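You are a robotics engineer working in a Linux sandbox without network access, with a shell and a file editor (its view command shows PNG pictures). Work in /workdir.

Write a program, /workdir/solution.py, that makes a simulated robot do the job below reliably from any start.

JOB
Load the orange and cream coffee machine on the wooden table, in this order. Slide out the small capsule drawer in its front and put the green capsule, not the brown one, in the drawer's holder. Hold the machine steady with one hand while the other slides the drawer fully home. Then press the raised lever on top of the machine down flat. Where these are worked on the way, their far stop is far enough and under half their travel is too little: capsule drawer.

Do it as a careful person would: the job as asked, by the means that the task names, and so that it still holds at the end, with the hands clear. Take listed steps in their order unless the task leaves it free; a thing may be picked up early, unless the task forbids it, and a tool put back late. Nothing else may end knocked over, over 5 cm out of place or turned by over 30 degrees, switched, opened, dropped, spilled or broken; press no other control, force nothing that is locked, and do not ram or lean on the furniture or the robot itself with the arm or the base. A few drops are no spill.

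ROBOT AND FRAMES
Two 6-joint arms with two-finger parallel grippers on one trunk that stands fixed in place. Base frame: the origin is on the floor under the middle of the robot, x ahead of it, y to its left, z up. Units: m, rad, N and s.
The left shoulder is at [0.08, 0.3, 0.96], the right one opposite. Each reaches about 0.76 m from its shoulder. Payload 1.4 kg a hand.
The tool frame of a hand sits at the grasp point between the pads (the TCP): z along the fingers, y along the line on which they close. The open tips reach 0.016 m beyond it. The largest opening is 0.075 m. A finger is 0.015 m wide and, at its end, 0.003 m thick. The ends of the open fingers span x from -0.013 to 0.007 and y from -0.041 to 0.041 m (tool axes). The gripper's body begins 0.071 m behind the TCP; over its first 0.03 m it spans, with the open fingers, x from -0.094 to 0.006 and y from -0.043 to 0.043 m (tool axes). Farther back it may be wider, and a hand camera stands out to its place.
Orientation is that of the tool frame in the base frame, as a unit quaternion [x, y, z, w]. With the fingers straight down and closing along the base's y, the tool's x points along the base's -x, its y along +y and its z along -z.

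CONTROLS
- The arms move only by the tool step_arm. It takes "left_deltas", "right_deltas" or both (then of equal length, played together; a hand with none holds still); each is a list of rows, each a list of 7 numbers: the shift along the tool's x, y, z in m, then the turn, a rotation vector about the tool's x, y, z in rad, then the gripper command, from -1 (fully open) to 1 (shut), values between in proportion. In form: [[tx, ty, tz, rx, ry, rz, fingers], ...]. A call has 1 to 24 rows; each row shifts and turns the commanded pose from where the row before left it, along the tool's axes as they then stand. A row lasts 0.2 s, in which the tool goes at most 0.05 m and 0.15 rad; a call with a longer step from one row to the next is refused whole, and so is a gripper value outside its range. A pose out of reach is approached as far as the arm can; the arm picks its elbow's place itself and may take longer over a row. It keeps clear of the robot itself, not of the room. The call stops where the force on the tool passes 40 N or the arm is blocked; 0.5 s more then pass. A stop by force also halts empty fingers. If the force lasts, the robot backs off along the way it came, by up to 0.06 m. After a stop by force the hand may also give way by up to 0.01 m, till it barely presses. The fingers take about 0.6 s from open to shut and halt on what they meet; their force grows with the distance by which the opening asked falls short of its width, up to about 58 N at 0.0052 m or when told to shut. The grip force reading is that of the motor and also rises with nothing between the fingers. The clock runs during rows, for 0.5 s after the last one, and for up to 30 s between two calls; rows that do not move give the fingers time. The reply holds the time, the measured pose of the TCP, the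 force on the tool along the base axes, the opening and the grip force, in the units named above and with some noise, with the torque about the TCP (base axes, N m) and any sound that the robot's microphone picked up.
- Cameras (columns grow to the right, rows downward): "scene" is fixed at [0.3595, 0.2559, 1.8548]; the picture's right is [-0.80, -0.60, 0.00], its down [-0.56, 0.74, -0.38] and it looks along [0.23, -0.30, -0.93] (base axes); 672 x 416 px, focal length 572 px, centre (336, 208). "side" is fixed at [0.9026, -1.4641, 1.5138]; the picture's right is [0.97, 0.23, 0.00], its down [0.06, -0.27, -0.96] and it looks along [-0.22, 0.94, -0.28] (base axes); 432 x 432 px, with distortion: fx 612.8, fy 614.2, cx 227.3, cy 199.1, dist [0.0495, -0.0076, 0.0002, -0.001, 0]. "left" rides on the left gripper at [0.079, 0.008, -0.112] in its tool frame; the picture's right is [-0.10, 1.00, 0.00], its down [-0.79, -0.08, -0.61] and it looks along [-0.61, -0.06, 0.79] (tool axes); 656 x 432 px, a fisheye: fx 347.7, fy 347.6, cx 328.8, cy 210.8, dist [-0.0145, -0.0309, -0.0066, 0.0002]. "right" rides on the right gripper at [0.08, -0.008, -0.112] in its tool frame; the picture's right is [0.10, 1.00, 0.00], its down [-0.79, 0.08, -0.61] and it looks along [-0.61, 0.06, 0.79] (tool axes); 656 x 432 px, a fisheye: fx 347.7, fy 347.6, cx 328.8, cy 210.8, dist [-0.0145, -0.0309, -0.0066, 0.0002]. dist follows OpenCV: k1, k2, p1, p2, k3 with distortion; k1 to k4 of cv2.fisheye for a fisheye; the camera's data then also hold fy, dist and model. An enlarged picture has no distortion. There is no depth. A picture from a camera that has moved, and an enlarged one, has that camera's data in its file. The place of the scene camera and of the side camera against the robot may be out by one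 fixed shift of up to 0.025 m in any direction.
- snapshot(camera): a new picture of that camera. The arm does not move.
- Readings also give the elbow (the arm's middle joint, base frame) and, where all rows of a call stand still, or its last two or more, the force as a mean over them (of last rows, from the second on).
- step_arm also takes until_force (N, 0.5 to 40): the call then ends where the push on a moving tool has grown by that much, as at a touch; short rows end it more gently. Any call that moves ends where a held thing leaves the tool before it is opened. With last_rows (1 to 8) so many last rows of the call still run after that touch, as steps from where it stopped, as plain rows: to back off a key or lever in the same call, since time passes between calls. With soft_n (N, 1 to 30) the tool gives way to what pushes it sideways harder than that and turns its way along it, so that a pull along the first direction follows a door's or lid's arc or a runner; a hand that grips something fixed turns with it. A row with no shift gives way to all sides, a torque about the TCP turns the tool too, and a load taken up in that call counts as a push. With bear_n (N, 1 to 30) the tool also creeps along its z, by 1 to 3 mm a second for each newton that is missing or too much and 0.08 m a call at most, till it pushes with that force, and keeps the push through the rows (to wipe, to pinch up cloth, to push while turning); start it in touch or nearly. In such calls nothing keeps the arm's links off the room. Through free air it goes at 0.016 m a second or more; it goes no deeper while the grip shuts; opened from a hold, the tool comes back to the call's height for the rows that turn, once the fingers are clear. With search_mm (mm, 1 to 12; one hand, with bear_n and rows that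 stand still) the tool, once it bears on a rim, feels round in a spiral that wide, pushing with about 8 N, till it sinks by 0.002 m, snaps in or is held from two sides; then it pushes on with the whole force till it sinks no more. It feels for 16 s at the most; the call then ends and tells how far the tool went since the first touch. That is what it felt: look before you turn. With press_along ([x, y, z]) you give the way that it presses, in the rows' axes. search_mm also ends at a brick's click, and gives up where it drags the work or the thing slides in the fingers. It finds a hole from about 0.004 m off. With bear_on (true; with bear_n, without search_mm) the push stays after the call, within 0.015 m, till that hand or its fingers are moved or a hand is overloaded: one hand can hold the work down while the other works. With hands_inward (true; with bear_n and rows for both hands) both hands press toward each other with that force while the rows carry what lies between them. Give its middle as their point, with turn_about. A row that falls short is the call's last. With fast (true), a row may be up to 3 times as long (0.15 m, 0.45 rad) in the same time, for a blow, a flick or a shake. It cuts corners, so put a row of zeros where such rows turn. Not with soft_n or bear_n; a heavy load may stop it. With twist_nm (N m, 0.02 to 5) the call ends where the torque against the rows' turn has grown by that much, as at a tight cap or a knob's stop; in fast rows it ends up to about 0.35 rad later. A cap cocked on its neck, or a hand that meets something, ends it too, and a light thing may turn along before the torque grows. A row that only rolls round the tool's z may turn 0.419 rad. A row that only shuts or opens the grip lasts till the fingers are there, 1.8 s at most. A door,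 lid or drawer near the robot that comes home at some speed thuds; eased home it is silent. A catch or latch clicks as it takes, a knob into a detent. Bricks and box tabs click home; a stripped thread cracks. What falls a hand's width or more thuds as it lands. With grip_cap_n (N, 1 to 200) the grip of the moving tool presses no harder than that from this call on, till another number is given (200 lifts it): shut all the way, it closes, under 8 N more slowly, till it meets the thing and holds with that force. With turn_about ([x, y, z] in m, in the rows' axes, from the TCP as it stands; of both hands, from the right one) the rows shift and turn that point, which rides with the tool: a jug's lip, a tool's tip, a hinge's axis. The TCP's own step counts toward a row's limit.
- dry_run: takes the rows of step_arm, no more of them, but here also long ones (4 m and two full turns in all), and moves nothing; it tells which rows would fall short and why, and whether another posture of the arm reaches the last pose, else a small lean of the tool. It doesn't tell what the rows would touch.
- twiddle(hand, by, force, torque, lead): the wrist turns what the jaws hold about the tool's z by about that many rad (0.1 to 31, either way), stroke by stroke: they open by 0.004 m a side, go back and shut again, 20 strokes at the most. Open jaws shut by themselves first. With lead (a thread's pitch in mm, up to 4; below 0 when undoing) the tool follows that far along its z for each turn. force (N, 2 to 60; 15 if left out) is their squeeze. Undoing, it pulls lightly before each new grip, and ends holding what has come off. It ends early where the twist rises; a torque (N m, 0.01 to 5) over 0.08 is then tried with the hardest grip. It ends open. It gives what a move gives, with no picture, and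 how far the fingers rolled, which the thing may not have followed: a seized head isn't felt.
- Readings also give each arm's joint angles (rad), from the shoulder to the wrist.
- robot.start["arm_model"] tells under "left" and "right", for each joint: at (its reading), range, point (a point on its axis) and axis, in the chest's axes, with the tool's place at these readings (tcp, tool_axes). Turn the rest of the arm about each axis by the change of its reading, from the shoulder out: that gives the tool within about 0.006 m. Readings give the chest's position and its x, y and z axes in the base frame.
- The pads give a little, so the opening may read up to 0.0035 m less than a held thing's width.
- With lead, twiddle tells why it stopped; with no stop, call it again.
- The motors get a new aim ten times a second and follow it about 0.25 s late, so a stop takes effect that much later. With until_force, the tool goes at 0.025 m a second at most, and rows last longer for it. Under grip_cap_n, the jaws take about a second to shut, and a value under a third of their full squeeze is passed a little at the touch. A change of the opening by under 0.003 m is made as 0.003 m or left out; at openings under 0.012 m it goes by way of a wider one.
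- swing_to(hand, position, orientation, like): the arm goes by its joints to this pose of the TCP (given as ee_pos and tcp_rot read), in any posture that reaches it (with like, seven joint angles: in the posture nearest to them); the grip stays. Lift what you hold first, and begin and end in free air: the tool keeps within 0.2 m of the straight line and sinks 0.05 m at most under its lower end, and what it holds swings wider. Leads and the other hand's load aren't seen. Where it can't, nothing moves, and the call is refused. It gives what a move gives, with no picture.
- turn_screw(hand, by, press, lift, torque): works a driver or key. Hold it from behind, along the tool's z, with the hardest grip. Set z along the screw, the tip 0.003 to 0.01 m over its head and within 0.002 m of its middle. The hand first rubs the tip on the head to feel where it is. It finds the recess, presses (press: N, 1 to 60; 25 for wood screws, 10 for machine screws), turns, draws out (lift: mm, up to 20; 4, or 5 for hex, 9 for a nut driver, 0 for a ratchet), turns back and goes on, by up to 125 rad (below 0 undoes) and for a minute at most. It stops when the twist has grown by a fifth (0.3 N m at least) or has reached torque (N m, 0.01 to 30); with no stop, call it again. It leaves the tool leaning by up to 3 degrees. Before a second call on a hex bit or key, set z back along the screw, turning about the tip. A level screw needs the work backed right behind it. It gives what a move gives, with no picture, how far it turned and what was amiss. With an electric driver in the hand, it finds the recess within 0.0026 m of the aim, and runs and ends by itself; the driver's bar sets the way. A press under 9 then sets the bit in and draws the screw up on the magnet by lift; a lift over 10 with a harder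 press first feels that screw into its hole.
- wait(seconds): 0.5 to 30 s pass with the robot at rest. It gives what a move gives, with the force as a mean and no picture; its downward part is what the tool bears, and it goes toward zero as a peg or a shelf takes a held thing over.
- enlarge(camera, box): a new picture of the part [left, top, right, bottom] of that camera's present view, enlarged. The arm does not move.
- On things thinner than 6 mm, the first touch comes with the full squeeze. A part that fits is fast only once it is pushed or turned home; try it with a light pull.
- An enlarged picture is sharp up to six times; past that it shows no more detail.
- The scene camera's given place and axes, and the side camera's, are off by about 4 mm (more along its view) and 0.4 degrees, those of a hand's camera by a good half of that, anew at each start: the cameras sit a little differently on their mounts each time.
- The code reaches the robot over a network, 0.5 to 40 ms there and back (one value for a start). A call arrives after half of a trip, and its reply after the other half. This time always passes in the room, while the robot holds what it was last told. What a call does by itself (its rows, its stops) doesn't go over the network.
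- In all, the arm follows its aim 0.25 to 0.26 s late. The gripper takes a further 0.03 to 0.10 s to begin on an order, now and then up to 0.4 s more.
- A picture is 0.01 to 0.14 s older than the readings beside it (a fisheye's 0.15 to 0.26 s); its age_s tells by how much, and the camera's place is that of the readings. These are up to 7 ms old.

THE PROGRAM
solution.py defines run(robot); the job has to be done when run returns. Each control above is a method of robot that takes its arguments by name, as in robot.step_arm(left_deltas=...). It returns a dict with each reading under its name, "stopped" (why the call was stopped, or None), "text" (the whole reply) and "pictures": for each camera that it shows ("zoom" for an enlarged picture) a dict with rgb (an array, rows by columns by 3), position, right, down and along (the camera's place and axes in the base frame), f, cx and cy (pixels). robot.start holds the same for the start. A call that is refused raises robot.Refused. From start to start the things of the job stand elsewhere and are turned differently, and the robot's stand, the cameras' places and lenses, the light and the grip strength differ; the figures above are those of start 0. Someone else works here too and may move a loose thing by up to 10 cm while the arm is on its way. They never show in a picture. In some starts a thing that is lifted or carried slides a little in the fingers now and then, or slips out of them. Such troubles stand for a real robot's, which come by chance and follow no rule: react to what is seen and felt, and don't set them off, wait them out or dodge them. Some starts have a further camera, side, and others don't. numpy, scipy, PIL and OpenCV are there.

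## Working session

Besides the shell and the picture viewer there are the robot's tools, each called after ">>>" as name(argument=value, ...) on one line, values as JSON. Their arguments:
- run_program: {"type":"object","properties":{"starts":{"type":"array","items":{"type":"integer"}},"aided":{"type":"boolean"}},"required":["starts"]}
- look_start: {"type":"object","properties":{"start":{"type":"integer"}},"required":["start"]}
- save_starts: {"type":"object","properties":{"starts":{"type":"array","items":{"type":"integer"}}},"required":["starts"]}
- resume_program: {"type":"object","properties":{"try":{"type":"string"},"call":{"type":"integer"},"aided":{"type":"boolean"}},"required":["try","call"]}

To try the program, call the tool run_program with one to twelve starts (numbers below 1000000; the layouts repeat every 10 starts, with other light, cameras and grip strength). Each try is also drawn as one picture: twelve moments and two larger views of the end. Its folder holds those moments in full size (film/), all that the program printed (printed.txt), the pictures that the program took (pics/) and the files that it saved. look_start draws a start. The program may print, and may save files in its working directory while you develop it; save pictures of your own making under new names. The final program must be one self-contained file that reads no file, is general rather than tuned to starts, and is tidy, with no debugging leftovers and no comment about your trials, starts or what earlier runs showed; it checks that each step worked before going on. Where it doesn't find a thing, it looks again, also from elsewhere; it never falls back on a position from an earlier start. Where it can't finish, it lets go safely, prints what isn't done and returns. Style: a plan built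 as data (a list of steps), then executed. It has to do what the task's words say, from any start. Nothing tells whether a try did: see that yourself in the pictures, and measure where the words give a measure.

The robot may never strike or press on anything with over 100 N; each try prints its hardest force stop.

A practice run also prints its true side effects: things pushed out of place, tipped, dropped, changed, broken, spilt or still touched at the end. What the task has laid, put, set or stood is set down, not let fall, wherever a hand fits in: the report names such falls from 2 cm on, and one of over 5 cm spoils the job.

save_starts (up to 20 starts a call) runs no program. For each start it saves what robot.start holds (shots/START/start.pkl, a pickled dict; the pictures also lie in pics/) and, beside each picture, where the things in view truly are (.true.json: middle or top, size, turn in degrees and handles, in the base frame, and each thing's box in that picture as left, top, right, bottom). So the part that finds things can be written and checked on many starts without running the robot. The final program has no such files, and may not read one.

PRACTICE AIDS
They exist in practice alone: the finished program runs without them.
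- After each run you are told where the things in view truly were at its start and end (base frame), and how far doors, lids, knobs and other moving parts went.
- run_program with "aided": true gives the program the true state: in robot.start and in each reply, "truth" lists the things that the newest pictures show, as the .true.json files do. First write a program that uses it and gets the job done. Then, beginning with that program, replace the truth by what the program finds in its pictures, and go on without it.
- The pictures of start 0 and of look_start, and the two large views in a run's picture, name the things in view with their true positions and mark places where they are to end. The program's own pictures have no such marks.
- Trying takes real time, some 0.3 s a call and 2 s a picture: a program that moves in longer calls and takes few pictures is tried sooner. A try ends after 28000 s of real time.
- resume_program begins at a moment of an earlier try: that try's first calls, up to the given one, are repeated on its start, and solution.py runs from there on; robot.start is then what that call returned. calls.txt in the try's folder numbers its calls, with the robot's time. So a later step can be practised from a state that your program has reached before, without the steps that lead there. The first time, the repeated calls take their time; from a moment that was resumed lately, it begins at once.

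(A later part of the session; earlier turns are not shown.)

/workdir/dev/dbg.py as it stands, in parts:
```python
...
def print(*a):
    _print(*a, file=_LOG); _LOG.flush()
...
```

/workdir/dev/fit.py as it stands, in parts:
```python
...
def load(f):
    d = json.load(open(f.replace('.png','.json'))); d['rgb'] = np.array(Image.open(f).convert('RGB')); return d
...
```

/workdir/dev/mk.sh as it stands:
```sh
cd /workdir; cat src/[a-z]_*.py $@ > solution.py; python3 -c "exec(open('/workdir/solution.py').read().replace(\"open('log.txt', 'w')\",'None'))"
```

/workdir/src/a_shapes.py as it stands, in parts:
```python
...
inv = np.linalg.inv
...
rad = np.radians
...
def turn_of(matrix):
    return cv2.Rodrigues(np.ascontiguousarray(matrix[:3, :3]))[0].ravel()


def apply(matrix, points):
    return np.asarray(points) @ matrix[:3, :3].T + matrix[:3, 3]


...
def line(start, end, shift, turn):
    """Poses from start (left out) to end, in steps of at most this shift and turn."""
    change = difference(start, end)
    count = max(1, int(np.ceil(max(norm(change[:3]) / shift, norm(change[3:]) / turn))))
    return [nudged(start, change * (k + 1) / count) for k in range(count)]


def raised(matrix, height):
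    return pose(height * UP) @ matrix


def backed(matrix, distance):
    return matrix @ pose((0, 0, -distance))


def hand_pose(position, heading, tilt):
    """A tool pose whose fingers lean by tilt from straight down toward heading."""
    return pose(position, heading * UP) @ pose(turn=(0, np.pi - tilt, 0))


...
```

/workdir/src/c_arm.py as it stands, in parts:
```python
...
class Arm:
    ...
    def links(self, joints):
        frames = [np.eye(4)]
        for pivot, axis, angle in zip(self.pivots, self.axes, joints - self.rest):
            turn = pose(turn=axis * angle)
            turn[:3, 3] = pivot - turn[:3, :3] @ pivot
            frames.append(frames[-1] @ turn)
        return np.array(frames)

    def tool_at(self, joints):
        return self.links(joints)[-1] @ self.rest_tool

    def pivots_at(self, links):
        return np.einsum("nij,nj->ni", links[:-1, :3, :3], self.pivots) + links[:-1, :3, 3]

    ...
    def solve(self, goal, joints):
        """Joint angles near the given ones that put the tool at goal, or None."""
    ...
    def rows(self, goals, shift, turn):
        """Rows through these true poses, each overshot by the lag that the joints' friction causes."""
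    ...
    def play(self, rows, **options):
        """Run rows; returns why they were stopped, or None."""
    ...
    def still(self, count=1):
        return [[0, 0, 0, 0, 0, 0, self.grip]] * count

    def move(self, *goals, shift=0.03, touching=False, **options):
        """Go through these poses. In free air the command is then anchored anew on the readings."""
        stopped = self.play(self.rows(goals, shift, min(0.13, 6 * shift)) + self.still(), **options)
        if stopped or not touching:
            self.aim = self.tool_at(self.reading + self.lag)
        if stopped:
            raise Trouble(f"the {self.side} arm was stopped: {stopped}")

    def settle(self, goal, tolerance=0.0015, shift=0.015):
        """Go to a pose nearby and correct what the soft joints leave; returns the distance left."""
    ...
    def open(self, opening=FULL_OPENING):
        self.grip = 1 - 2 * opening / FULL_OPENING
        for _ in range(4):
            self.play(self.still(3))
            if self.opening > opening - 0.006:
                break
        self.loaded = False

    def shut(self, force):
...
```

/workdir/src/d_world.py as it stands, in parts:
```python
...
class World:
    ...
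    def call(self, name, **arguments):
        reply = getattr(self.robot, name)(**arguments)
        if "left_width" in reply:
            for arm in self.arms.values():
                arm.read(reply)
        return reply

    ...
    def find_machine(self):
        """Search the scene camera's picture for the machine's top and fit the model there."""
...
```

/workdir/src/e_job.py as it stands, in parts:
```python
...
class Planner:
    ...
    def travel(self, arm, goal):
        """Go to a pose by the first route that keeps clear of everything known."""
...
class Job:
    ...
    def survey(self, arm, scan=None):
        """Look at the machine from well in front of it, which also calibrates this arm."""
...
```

View /workdir/view/a.png

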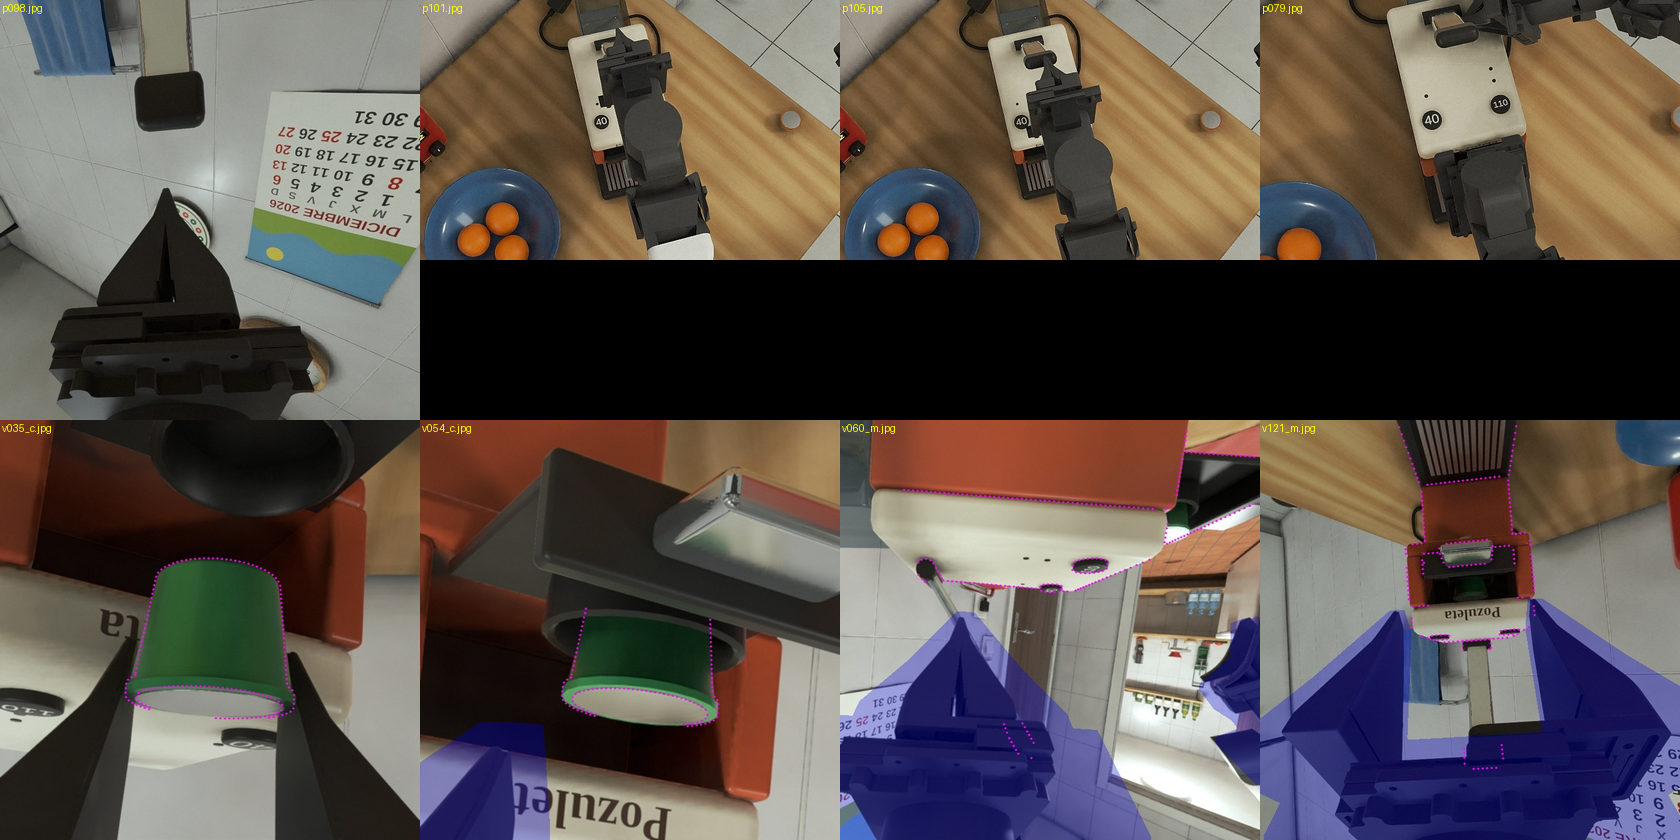

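```bash
cd /workdir; cat > dev/exp1.py <<'E'

def _exp(robot):
    job = Job(robot); w = job.world; job.find_machine(); out = []
    arm = w.arms['right']; job.survey(arm); arm.shut(30)
    def rec(tag):
        qc = arm.solve(arm.aim, arm.reading); links = arm.links(arm.joints)
        axes = np.einsum("nij,nj->ni", links[:-1, :3, :3], arm.axes); tip = apply(arm.tool, (0, 0, 0.016))
        Jv = np.cross(axes, tip - arm.pivots_at(links))
        r = w.call('wait', seconds=0.5)
        print(tag, 'e', ((qc - arm.reading) * 1e3).round(0), 'tip', (tip * 1e3).round(1), 'F', arm.force, 'T', r['right_torque'], 'Jz', Jv[:, 2])
        out.append((tag, qc - arm.reading, Jv, axes, arm.force, r['right_torque'], tip))
    for tilt, xy in ((45, (0.47, -0.13)), (10, (0.45, -0.13))):
        g = backed(hand_pose((*xy, w.value[2]), 0.3, rad(tilt)), 0.016)
        job.planner.travel(arm, raised(g, 0.05)); arm.settle(raised(g, 0.012)); rec('free')
        for d in (0.01, 0.025, 0.045):
            arm.move(raised(g, -d), shift=0.01, touching=True); rec('cart%.3f' % d)
        arm.move(raised(g, 0.03), touching=True); arm.settle(raised(g, 0.012)); arm.move(raised(g, -0.004), shift=0.006, touching=True); rec('touch')
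        q0 = arm.reading.copy(); Jv = out[-1][2]
        for F in (5, 10, 15, 20):
            aim = arm.tool_at(q0 + arm.lag + Jv @ (0, 0, -F) / np.array([80, 80, 80, 10, 10, 10.])); rows = []
            for a in line(arm.aim, aim, 0.015, 0.06):
                st = inv(arm.aim) @ a; rows.append([*st[:3, 3], *turn_of(st), arm.grip]); arm.aim = a
            arm.play(rows + arm.still()); rec('joint%d' % F)
        arm.move(raised(g, 0.05), touching=True)
    _pickle.dump(out, open('exp.pkl', 'wb'))
_run = _exp
E
sh dev/mk.sh dev/dbg.py dev/exp1.py
```

```text
(no output)
```

>>> run_program(starts=[7], aided=true)

```text
start 7: the program ran to its end; ended at 23 s after 17 calls; force stops 1, the hardest at 45 N; side effects: none; picture: runs/010_start7/film.png
truly, at the start (base frame, m): capsule drawer middle [0.506, 0.04, 0.924], slid to 0.0 (shut 0.0, open 0.072); coffee capsule middle [0.381, -0.09, 0.764], turned -112.0 degrees; capsule holder top [0.528, 0.032, 0.924], turned -109.0 degrees; capsule coffee machine middle [0.614, 0.003, 0.871], turned -109.0 degrees; piercing lever middle [0.588, 0.012, 1.079], turned to 54.3 degrees (shut 0.0, open 55.0); coffee capsule middle [0.4, -0.24, 0.764], turned -180.0 degrees; crumb of crust middle [0.375, 0.24, 0.752], turned 180.0 degrees; napkin middle [0.377, 0.387, 0.751], its own corners [[0.52, 0.525, 0.751], [0.26, 0.532, 0.753], [0.245, 0.266, 0.751], [0.505, 0.259, 0.752]], 100% lying open; crumb of crust middle [0.328, 0.244, 0.753], turned -46.0 degrees; crumb of crust middle [0.35, 0.224, 0.752], turned -113.0 degrees; crumb of crust middle [0.305, 0.228, 0.751], turned 22.0 degrees; mandarin middle [0.608, 0.27, 0.779], turned 180.0 degrees; fruit bowl middle [0.65, 0.27, 0.779],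 turned -180.0 degrees; mandarin middle [0.663, 0.242, 0.778], turned 180.0 degrees; mandarin middle [0.672, 0.299, 0.779], turned -179.0 degrees; short coffee button middle [0.539, 0.07, 0.995], slid to -0.0 (shut 0.0, open 0.002)
truly, at the end (base frame, m): capsule drawer middle [0.506, 0.04, 0.924], slid to 0.0 (shut 0.0, open 0.072); coffee capsule middle [0.381, -0.09, 0.764], turned -112.0 degrees; capsule holder top [0.528, 0.032, 0.924], turned -109.0 degrees; capsule coffee machine middle [0.614, 0.003, 0.871], turned -109.0 degrees; piercing lever middle [0.588, 0.012, 1.079], turned to 54.3 degrees (shut 0.0, open 55.0); coffee capsule middle [0.4, -0.24, 0.764], turned -180.0 degrees; crumb of crust middle [0.375, 0.24, 0.752], turned 180.0 degrees; napkin middle [0.377, 0.387, 0.751], its own corners [[0.52, 0.525, 0.751], [0.26, 0.532, 0.753], [0.245, 0.266, 0.751], [0.505, 0.259, 0.752]], 100% lying open; crumb of crust middle [0.328, 0.244, 0.753], turned -46.0 degrees; crumb of crust middle [0.35, 0.224, 0.752], turned -113.0 degrees; crumb of crust middle [0.305, 0.228, 0.751], turned 22.0 degrees; mandarin middle [0.608, 0.27, 0.779], turned 180.0 degrees; long coffee button middle [0.514, -0.004, 0.995], slid to -0.0 (shut 0.0, open 0.002); fruit bowl middle [0.65, 0.27, 0.779], turned -180.0 degrees; coffee machine tank middle [0.727, -0.04, 0.877], turned 161.0 degrees; mandarin middle [0.663, 0.242, 0.778], turned 180.0 degrees
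truly, parts that move: capsule drawer slides from 0 (shut) to 72 (open) mm: 0 at the start, 0 to 0 on the way, 0 at the end; piercing lever turns from 0 (shut) to 55 (open) degrees: 54.3 at the start, 54.3 to 54.3 on the way, 54.3 at the end; short coffee button slides from 0 (shut) to 2 (open) mm: -0 at the start, -0 to -0 on the way, -0 at the end; long coffee button slides from 0 (shut) to 2 (open) mm: -0 at the start, -0 to -0 on the way, -0 at the end
EXC Trouble('the right arm was stopped: stopped in row 2 (right hand): the force on the tool passed its limit at 45 N (the readings are from after the stop); the commanded pose is now the measured one')
```

```bash
cd /workdir/runs; grep -E "^(free|cart|touch|joint|Trace|.*Error)" $(ls -d 010*)/log.txt | cut -c1-200
```

```text
free e [-3. -4.  8. -7. -2. -4.] tip [ 470.9 -130.2  764.1] F [ 0.99  0.83 -0.18] T [0.0, 0.04, 0.03] Jz [ 0.    -0.425 -0.289 -0.151  0.008  0.   ]
cart0.010 e [ -0.  51.  -4. -31.   3.  -0.] tip [ 469.6 -128.9  752. ] F [-9.06 -4.37 14.7 ] T [-0.18, 0.33, 0.03] Jz [ 0.    -0.424 -0.279 -0.151  0.008  0.   ]
cart0.025 e [ -5. 100. -19. -75.  -5.  -3.] tip [ 470.4 -129.6  750.4] F [-19.13  -8.48  28.99] T [-0.27, 0.69, -0.03] Jz [ 0.    -0.424 -0.278 -0.151  0.008  0.   ]
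Traceback (most recent call last):
```

```bash
cd /workdir; sed -i 's/for d in (0.01, 0.025, 0.045):/for d in (0.01,):/; s/(10, (0.45, -0.13))/(30, (0.45, -0.16))/' dev/exp1.py; sh dev/mk.sh dev/dbg.py dev/exp1.py
```

```text
(no output)
```

>>> run_program(starts=[7])

```text
start 7: the program ran to its end; ended at 65 s after 51 calls; force stops 0; side effects: none; picture: runs/011_start7/film.png
truly, at the start (base frame, m): capsule drawer middle [0.506, 0.04, 0.924], slid to 0.0 (shut 0.0, open 0.072); coffee capsule middle [0.381, -0.09, 0.764], turned -112.0 degrees; capsule holder top [0.528, 0.032, 0.924], turned -109.0 degrees; capsule coffee machine middle [0.614, 0.003, 0.871], turned -109.0 degrees; piercing lever middle [0.588, 0.012, 1.079], turned to 54.3 degrees (shut 0.0, open 55.0); coffee capsule middle [0.4, -0.24, 0.764], turned -180.0 degrees; crumb of crust middle [0.375, 0.24, 0.752], turned 180.0 degrees; napkin middle [0.377, 0.387, 0.751], its own corners [[0.52, 0.525, 0.751], [0.26, 0.532, 0.753], [0.245, 0.266, 0.751], [0.505, 0.259, 0.752]], 100% lying open; crumb of crust middle [0.328, 0.244, 0.753], turned -46.0 degrees; crumb of crust middle [0.35, 0.224, 0.752], turned -113.0 degrees; crumb of crust middle [0.305, 0.228, 0.751], turned 22.0 degrees; mandarin middle [0.608, 0.27, 0.779], turned 180.0 degrees; fruit bowl middle [0.65, 0.27, 0.779], turned -180.0 degrees; mandarin middle [0.663, 0.242, 0.778], turned 180.0 degrees; mandarin middle [0.672, 0.299, 0.779], turned -179.0 degrees; short coffee button middle [0.539, 0.07, 0.995], slid to -0.0 (shut 0.0, open 0.002)
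truly, at the end (base frame, m): capsule drawer middle [0.506, 0.04, 0.924], slid to 0.0 (shut 0.0, open 0.072); coffee capsule middle [0.381, -0.09, 0.764], turned -112.0 degrees; capsule holder top [0.528, 0.032, 0.924], turned -109.0 degrees; capsule coffee machine middle [0.614, 0.003, 0.871], turned -109.0 degrees; piercing lever middle [0.588, 0.012, 1.079], turned to 54.3 degrees (shut 0.0, open 55.0); coffee capsule middle [0.4, -0.24, 0.764], turned -180.0 degrees; crumb of crust middle [0.375, 0.24, 0.752], turned 180.0 degrees; napkin middle [0.377, 0.387, 0.751], its own corners [[0.52, 0.525, 0.751], [0.26, 0.532, 0.753], [0.245, 0.266, 0.751], [0.505, 0.259, 0.752]], 100% lying open; crumb of crust middle [0.328, 0.244, 0.753], turned -46.0 degrees; crumb of crust middle [0.35, 0.224, 0.752], turned -113.0 degrees; crumb of crust middle [0.305, 0.228, 0.751], turned 22.0 degrees; mandarin middle [0.608, 0.27, 0.779], turned 180.0 degrees; long coffee button middle [0.514, -0.004, 0.995], slid to -0.0 (shut 0.0, open 0.002); fruit bowl middle [0.65, 0.27, 0.779], turned -180.0 degrees; mandarin middle [0.663, 0.242, 0.778], turned 180.0 degrees; mandarin middle [0.672, 0.299, 0.779], turned -179.0 degrees
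truly, parts that move: capsule drawer slides from 0 (shut) to 72 (open) mm: 0 at the start, 0 to 0 on the way, 0 at the end; piercing lever turns from 0 (shut) to 55 (open) degrees: 54.3 at the start, 54.3 to 54.3 on the way, 54.3 at the end; short coffee button slides from 0 (shut) to 2 (open) mm: -0 at the start, -0 to -0 on the way, -0 at the end; long coffee button slides from 0 (shut) to 2 (open) mm: -0 at the start, -0 to -0 on the way, -0 at the end
```

```bash
cd /workdir/runs; grep -E "^(free|cart|touch|joint|Trace|.*Error)" $(ls -d 011*)/log.txt | cut -c1-140; python3 - <<'E'
import pickle,glob,numpy as np
np.set_printoptions(precision=2,suppress=True)
for tag,e,Jv,ax,F,T,tip in pickle.load(open(glob.glob('011*/exp.pkl')[0],'rb')):
    tau=-(Jv@F); print(tag,tau,tau/e)
E
```

```text
free e [-1. -3. -1.  7.  5.  2.] tip [ 469.3 -131.5  763.2] F [-0.14 -0.18 -0.79] T [0.04, 0.0, 0.06] Jz [ 0.    -0.423 -0.287 -0.149  0.009
cart0.010 e [  1.  53.  -8. -43.  -6.   3.] tip [ 470.9 -129.1  753.5] F [-11.33  -5.23  14.33] T [-0.14, 0.2, -0.03] Jz [ 0.    -0.425 -0.2
touch e [ -0.  36.   3. -22.  -3.   2.] tip [ 469.9 -130.3  754. ] F [-5.34 -2.04  9.93] T [-0.18, 0.27, -0.07] Jz [ 0.    -0.424 -0.281 -0.
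joint5 e [-3. 37. 23. 69. -6. -5.] tip [ 468.4 -129.3  753.3] F [-0.62 -0.11  8.95] T [-0.16, 0.2, -0.06] Jz [ 0.    -0.423 -0.28  -0.15   0
joint10 e [ -3.  61.  38. 141.  -6.  -7.] tip [ 466.9 -129.   751.6] F [-0.71  0.52 11.22] T [-0.04, 0.04, -0.07] Jz [ 0.    -0.421 -0.278 -
joint15 e [ -5.  83.  56. 212.  -5.  -9.] tip [ 463.9 -128.3  748.7] F [ 1.42  1.8  13.97] T [-0.05, 0.04, -0.07] Jz [ 0.    -0.419 -0.274 -
joint20 e [ -3. 119.  71. 306.  -9.   5.] tip [ 473.5 -126.5  758.2] F [-1.14 -0.53  2.85] T [-0.04, -0.03, 0.0] Jz [ 0.    -0.428 -0.286 -0
free e [ 4. 11. -7. -7.  6.  6.] tip [ 451.7 -158.6  763.5] F [-3.03 -1.88  1.43] T [-0.02, 0.01, 0.03] Jz [ 0.    -0.397 -0.265 -0.091  0.0
cart0.010 e [ -3.  34.   9. -21.  -5.  -1.] tip [ 452.2 -159.7  749.3] F [-1.94 -0.05  9.3 ] T [-0.12, 0.22, -0.07] Jz [ 0.    -0.397 -0.257
touch e [ 2. 22.  7. -9.  3. -1.] tip [ 451.1 -159.3  750.9] F [-0.43  0.03  3.58] T [-0.06, 0.09, -0.04] Jz [ 0.    -0.396 -0.257 -0.092  0
joint5 e [-1. 34. 22. 41. -0. -5.] tip [ 449.9 -158.4  749.8] F [1.41 1.29 6.11] T [-0.13, 0.15, -0.05] Jz [ 0.    -0.395 -0.256 -0.091  0.0
joint10 e [-1. 54. 36. 89.  2. -2.] tip [ 448.6 -158.5  747.8] F [ 1.9   1.02 10.11] T [-0.07, 0.15, -0.05] Jz [ 0.    -0.394 -0.254 -0.09  
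joint15 e [ -3.  76.  51. 131.   3.  -2.] tip [ 446.3 -158.1  746.1] F [ 0.93  0.66 13.38] T [-0.1, 0.08, -0.02] Jz [ 0.    -0.392 -0.251 -0
joint20 e [ -4.  97.  61. 177.   3.  -2.] tip [ 442.8 -158.7  743. ] F [ 2.23  1.29 16.77] T [-0.06, 0.15, 0.0] Jz [ 0.    -0.388 -0.247 -0.
free [ 0.05 -0.37 -0.31 -0.16 -0.01  0.01] [-65.78 114.13 250.32 -22.99  -3.02   2.73]
cart0.010 [ 0.21  3.51 -1.31 -0.48 -0.25  0.07] [196.26  66.47 156.72  11.34  43.31  20.58]
touch [-0.07  3.03  0.34  0.28 -0.07  0.02] [277.89  84.51 116.68 -12.8   25.46  10.24]
joint5 [-0.06  3.66  2.24  1.21 -0.04 -0.  ] [18.95 97.51 99.22 17.54  7.35  1.02]
joint10 [-0.33  4.64  2.93  1.57  0.06 -0.03] [103.64  76.07  76.9   11.15  -9.5    5.08]
joint15 [-0.48  6.28  4.71  2.48  0.12 -0.06] [ 92.74  75.29  84.69  11.69 -23.19   7.13]
joint20 [ 0.02  0.97  0.28  0.19 -0.03  0.01] [-6.67  8.14  3.96  0.61  3.63  1.19]
free [ 0.31 -0.12 -1.11 -0.72 -0.14  0.04] [ 87.73 -10.86 152.79 101.76 -23.29   6.69]
cart0.010 [-0.25  3.3   1.59  0.41  0.09 -0.02] [ 98.25  97.62 167.76 -19.92 -16.87  26.49]
touch [-0.07  1.33  0.75  0.23  0.03 -0.01] [-33.73  61.96 110.27 -26.46   7.72   6.77]
joint5 [-0.3   2.79  2.33  0.99  0.13 -0.04] [ 385.53   82.56  105.59   24.18 -446.54    6.92]
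joint10 [-0.13  4.43  3.5   1.43  0.05 -0.02] [162.11  81.39  96.32  16.18  24.56   8.33]
joint15 [-0.12  5.48  3.84  1.45  0.05 -0.02] [44.15 71.86 74.99 11.11 14.86  7.88]
joint20 [-0.18  7.06  5.25  2.06  0.07 -0.03] [47.26 72.84 85.72 11.69 22.14 11.64]
```

```bash
cd /workdir/runs; grep -B3 -E "^joint20" 011*/log.txt | head -5 | cut -c1-400
```

```text
  #23 t30.3 r n4  uvz [109.5 181.1   9. ] F(uvz) [-0.7 -2.4 13.9] w 0.0000  
joint15 e [ -5.  83.  56. 212.  -5.  -9.] tip [ 463.9 -128.3  748.7] F [ 1.42  1.8  13.97] T [-0.05, 0.04, -0.07] Jz [ 0.    -0.419 -0.274 -0.147  0.006  0.   ]
  #25 t33.1 r n4  uvz [101.4 176.6  18. ] F(uvz) [0.3 1.  2.4] w 0.0000 stopped in row 4 (right hand): the arm was blocked (hand on something outside); the commanded pose is now the measured one 
joint20 e [ -3. 119.  71. 306.  -9.   5.] tip [ 473.5 -126.5  758.2] F [-1.14 -0.53  2.85] T [-0.04, -0.03, 0.0] Jz [ 0.    -0.428 -0.286 -0.157  0.007  0.   ]
--
```

```bash
cd /workdir && ls src dev runs && wc -l src/*.py && cat src/a_shapes.py
```

```text
dev:
G.json
an.py
base.py
bundle.py
dbg.py
exp.py
exp1.py
fit.py
kin.py
m.py
mk.sh
mont.py
off.py
ov.py
reach.py
t1.py
t2.py
t3.py
t4.py

runs:
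002_start0
003_start1
004_start1
005_start6
006_start2
007_start13
007_start29
007_start6
008_start2
009_start0
009_start8
010_start7
011_start7

src:
a_shapes.py
b_vision.py
c_arm.py
d_world.py
e_job.py
f_plan.py
  183 src/a_shapes.py
  170 src/b_vision.py
  142 src/c_arm.py
  210 src/d_world.py
  304 src/e_job.py
    5 src/f_plan.py
 1014 total
"""Load the capsule coffee machine: drawer out, green capsule in, drawer home, lever down.

The machine and the capsule are found by fitting solid models to the edges in the pictures.
The fits of the machine also calibrate the arms, so moves are planned in true coordinates.
The job is the list of steps in PLAN at the end of this file.

Poses are 4 x 4 matrices. The machine's frame lies on the table under its middle, with x out
of its front and z up. The capsule's frame lies in its middle, with z toward its foil lid.
"""
import itertools
from collections import namedtuple

import cv2
import numpy as np
from scipy.ndimage import map_coordinates, maximum_filter
from scipy.spatial import cKDTree

inv = np.linalg.inv
norm = np.linalg.norm
rad = np.radians
UP = np.array([0.0, 0.0, 1.0])
SIDES = ("left", "right")


class Trouble(Exception):
    """A step has not worked; the message says what was seen or felt."""


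# ---------------------------------------------------------------- poses

def pose(position=(0, 0, 0), turn=(0, 0, 0)):
    matrix = np.eye(4)
    matrix[:3, :3] = cv2.Rodrigues(np.array(turn, float))[0]
    matrix[:3, 3] = position
    return matrix


def pose_from_axes(position, axes):
    u, _, vt = np.linalg.svd(np.array(axes, float).T)
    matrix = pose(position)
    matrix[:3, :3] = u @ vt
    return matrix


def turn_of(matrix):
    return cv2.Rodrigues(np.ascontiguousarray(matrix[:3, :3]))[0].ravel()


def apply(matrix, points):
    return np.asarray(points) @ matrix[:3, :3].T + matrix[:3, 3]


def nudged(matrix, change):
    """The pose shifted by change[:3] and turned by change[3:] about its own origin."""
    result = pose(turn=change[3:]) @ matrix
    result[:3, 3] = matrix[:3, 3] + change[:3]
    return result


def difference(start, end):
    """The change that nudges one pose to another."""
    return np.r_[end[:3, 3] - start[:3, 3], turn_of(end[:3, :3] @ start[:3, :3].T)]


def line(start, end, shift, turn):
    """Poses from start (left out) to end, in steps of at most this shift and turn."""
    change = difference(start, end)
    count = max(1, int(np.ceil(max(norm(change[:3]) / shift, norm(change[3:]) / turn))))
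    return [nudged(start, change * (k + 1) / count) for k in range(count)]


def raised(matrix, height):
    return pose(height * UP) @ matrix


def backed(matrix, distance):
    return matrix @ pose((0, 0, -distance))


def hand_pose(position, heading, tilt):
    """A tool pose whose fingers lean by tilt from straight down toward heading."""
    return pose(position, heading * UP) @ pose(turn=(0, np.pi - tilt, 0))


def wrapped(angle):
    return (angle + np.pi) % (2 * np.pi) - np.pi


# ---------------------------------------------------------------- shapes

# A convex solid: the hull of its corners, grown by its rounding. Parts of one group move together.
Part = namedtuple("Part", "group paint low high corners rounding")


def block(xs, ys, zs):
    return np.array(list(itertools.product(xs, ys, zs)), float)


def box(group, paint, xs, ys, zs, rounding=0.0):
    low, high = np.sort([xs, ys, zs], axis=1).T
    return Part(group, paint, low, high, block(*zip(low + rounding, high - rounding)), rounding)


def drum(group, paint, centre, ends, radii, axis=2):
    angles = np.linspace(0, 2 * np.pi, 32, endpoint=False)
    circle = np.c_[np.cos(angles), np.sin(angles)]
    corners = np.vstack([np.insert(centre + radius * circle, axis, end, axis=1)
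                         for end, radius in zip(ends, np.broadcast_to(radii, 2))])
    return Part(group, paint, corners.min(0), corners.max(0), corners, 0.0)


BODY, DRAWER, LEVER, LOOSE = range(4)
TRAVEL = 0.072
RAISED = rad(54.5)
TOP = 0.2433
PIVOT = (-0.0274, 0.0, 0.252)
TAB = np.array([0.160, 0.0, 0.178])      # in the drawer's frame
HOLDER = np.array([0.091, 0.0, 0.174])   # the holder's floor, in the drawer's frame
BUTTONS = [(0.0925, -0.039), (0.0925, 0.039)]
KNOB = box(LEVER, "dark", (0.150, 0.1806), (-0.022, 0.022), (-0.005, 0.011), 0.006)
MACHINE = [
    box(BODY, "dark", (-0.152, 0.152), (-0.064, 0.064), (0.0, 0.0215), 0.006),
    box(BODY, "orange", (-0.050, 0.0306), (-0.0613, 0.0613), (0.022, 0.160), 0.006),
    box(BODY, "orange", (-0.050, 0.1278), (-0.0627, 0.0627), (0.1504, 0.167), 0.004),
    box(BODY, "orange", (-0.050, 0.1278), (-0.0627, -0.045), (0.167, 0.2135), 0.004),
    box(BODY, "orange", (-0.050, 0.1278), (0.045, 0.0627), (0.167, 0.2135), 0.004),
    box(BODY, "vague", (-0.045, 0.116), (-0.047, 0.047), (0.167, 0.2135)),
    box(BODY, "vague", (-0.155, -0.055), (-0.060, 0.060), (0.022, 0.235)),
    box(BODY, "vague", (0.070, 0.100), (-0.012, 0.012), (0.130, 0.150)),
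    box(BODY, "cream", (-0.0452, 0.1276), (-0.062, 0.062), (0.2135, TOP), 0.008),
    *[drum(BODY, "dark", centre, (TOP, 0.247), 0.0107) for centre in BUTTONS],
    box(DRAWER, "dark", (0.1296, 0.1376), (-0.044, 0.044), (0.1664, 0.190), 0.002),
    box(DRAWER, "steel", (0.1376, 0.171), (-0.0222, 0.0222), (0.1732, 0.183), 0.003),
    box(DRAWER, "dark", (0.045, 0.1296), (-0.0418, 0.0418), (0.167, 0.1713), 0.001),
    drum(DRAWER, "dark", HOLDER[:2], (0.1713, 0.187), 0.0265),
    drum(LEVER, "dark", (0.0, 0.0), (-0.0217, 0.0217), 0.0076, axis=1),
    box(LEVER, "vague", (0.0, 0.150), (-0.017, 0.017), (-0.005, 0.005), 0.002),
    KNOB,
]

HALF_HEIGHT = 0.0145
RIM = 0.0195
CAPSULE = [
    drum(LOOSE, "green", (0.0, 0.0), (-HALF_HEIGHT, 0.0115), (0.015, 0.018)),
    drum(LOOSE, "green", (0.0, 0.0), (0.0115, HALF_HEIGHT), RIM),
    drum(LOOSE, "foil", (0.0, 0.0), (HALF_HEIGHT, HALF_HEIGHT + 0.0002), 0.017),
]

FULL_OPENING = 0.075
TRUNK = box(0, "dark", (-0.15, 0.17), (-0.42, 0.42), (-0.20, -0.07))   # about the chest


def finger_hulls(opening):
    """Convex pieces of the fingers and their rail, in the tool's frame."""
    tip = block((0.006, -0.010), (0.0, 0.004), (0.016,))
    middle = np.array([(0.006, 0.0, -0.035), (0.006, 0.026, -0.035), (-0.040, 0.0, -0.035)])
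    root = np.array([(0.006, 0.0, -0.072), (0.006, 0.040, -0.060), (0.006, 0.040, -0.072),
                     (-0.094, 0.0, -0.066), (-0.094, 0.020, -0.066)])
    fingers = [(np.vstack(piece) + (0, opening / 2, 0)) * (1, sign, 1)
               for piece in ((tip, middle), (middle, root)) for sign in (-1, 1)]
    return fingers + [block((-0.094, 0.008), (-0.048, 0.048), (-0.100, -0.068))]


WRIST_HULLS = [block((-0.085, -0.005), (-0.035, 0.035), (-0.17, -0.10)),
               block((-0.095, 0.000), (-0.040, 0.040), (-0.27, -0.17)),
               block((0.065, 0.100), (-0.020, 0.020), (-0.135, -0.105)),
               block((0.000, 0.070), (-0.008, 0.008), (-0.128, -0.112))]


def skin(hulls):
    """Points spread over convex pieces, for clearance tests."""
    points = list(hulls)
    for hull in hulls:
        first, second = [hull[index] for index in np.triu_indices(len(hull), 1)]
        points += [first + share * (second - first) for share in (0.25, 0.5, 0.75)]
    return np.vstack(points)


def distance_to(part, points):
    """Signed distance from the nearest of these points to the part's bounding box."""
    outside = np.maximum(part.low - points, points - part.high)
    return (norm(np.maximum(outside, 0), axis=1) + np.minimum(outside.max(1), 0)).min()
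```

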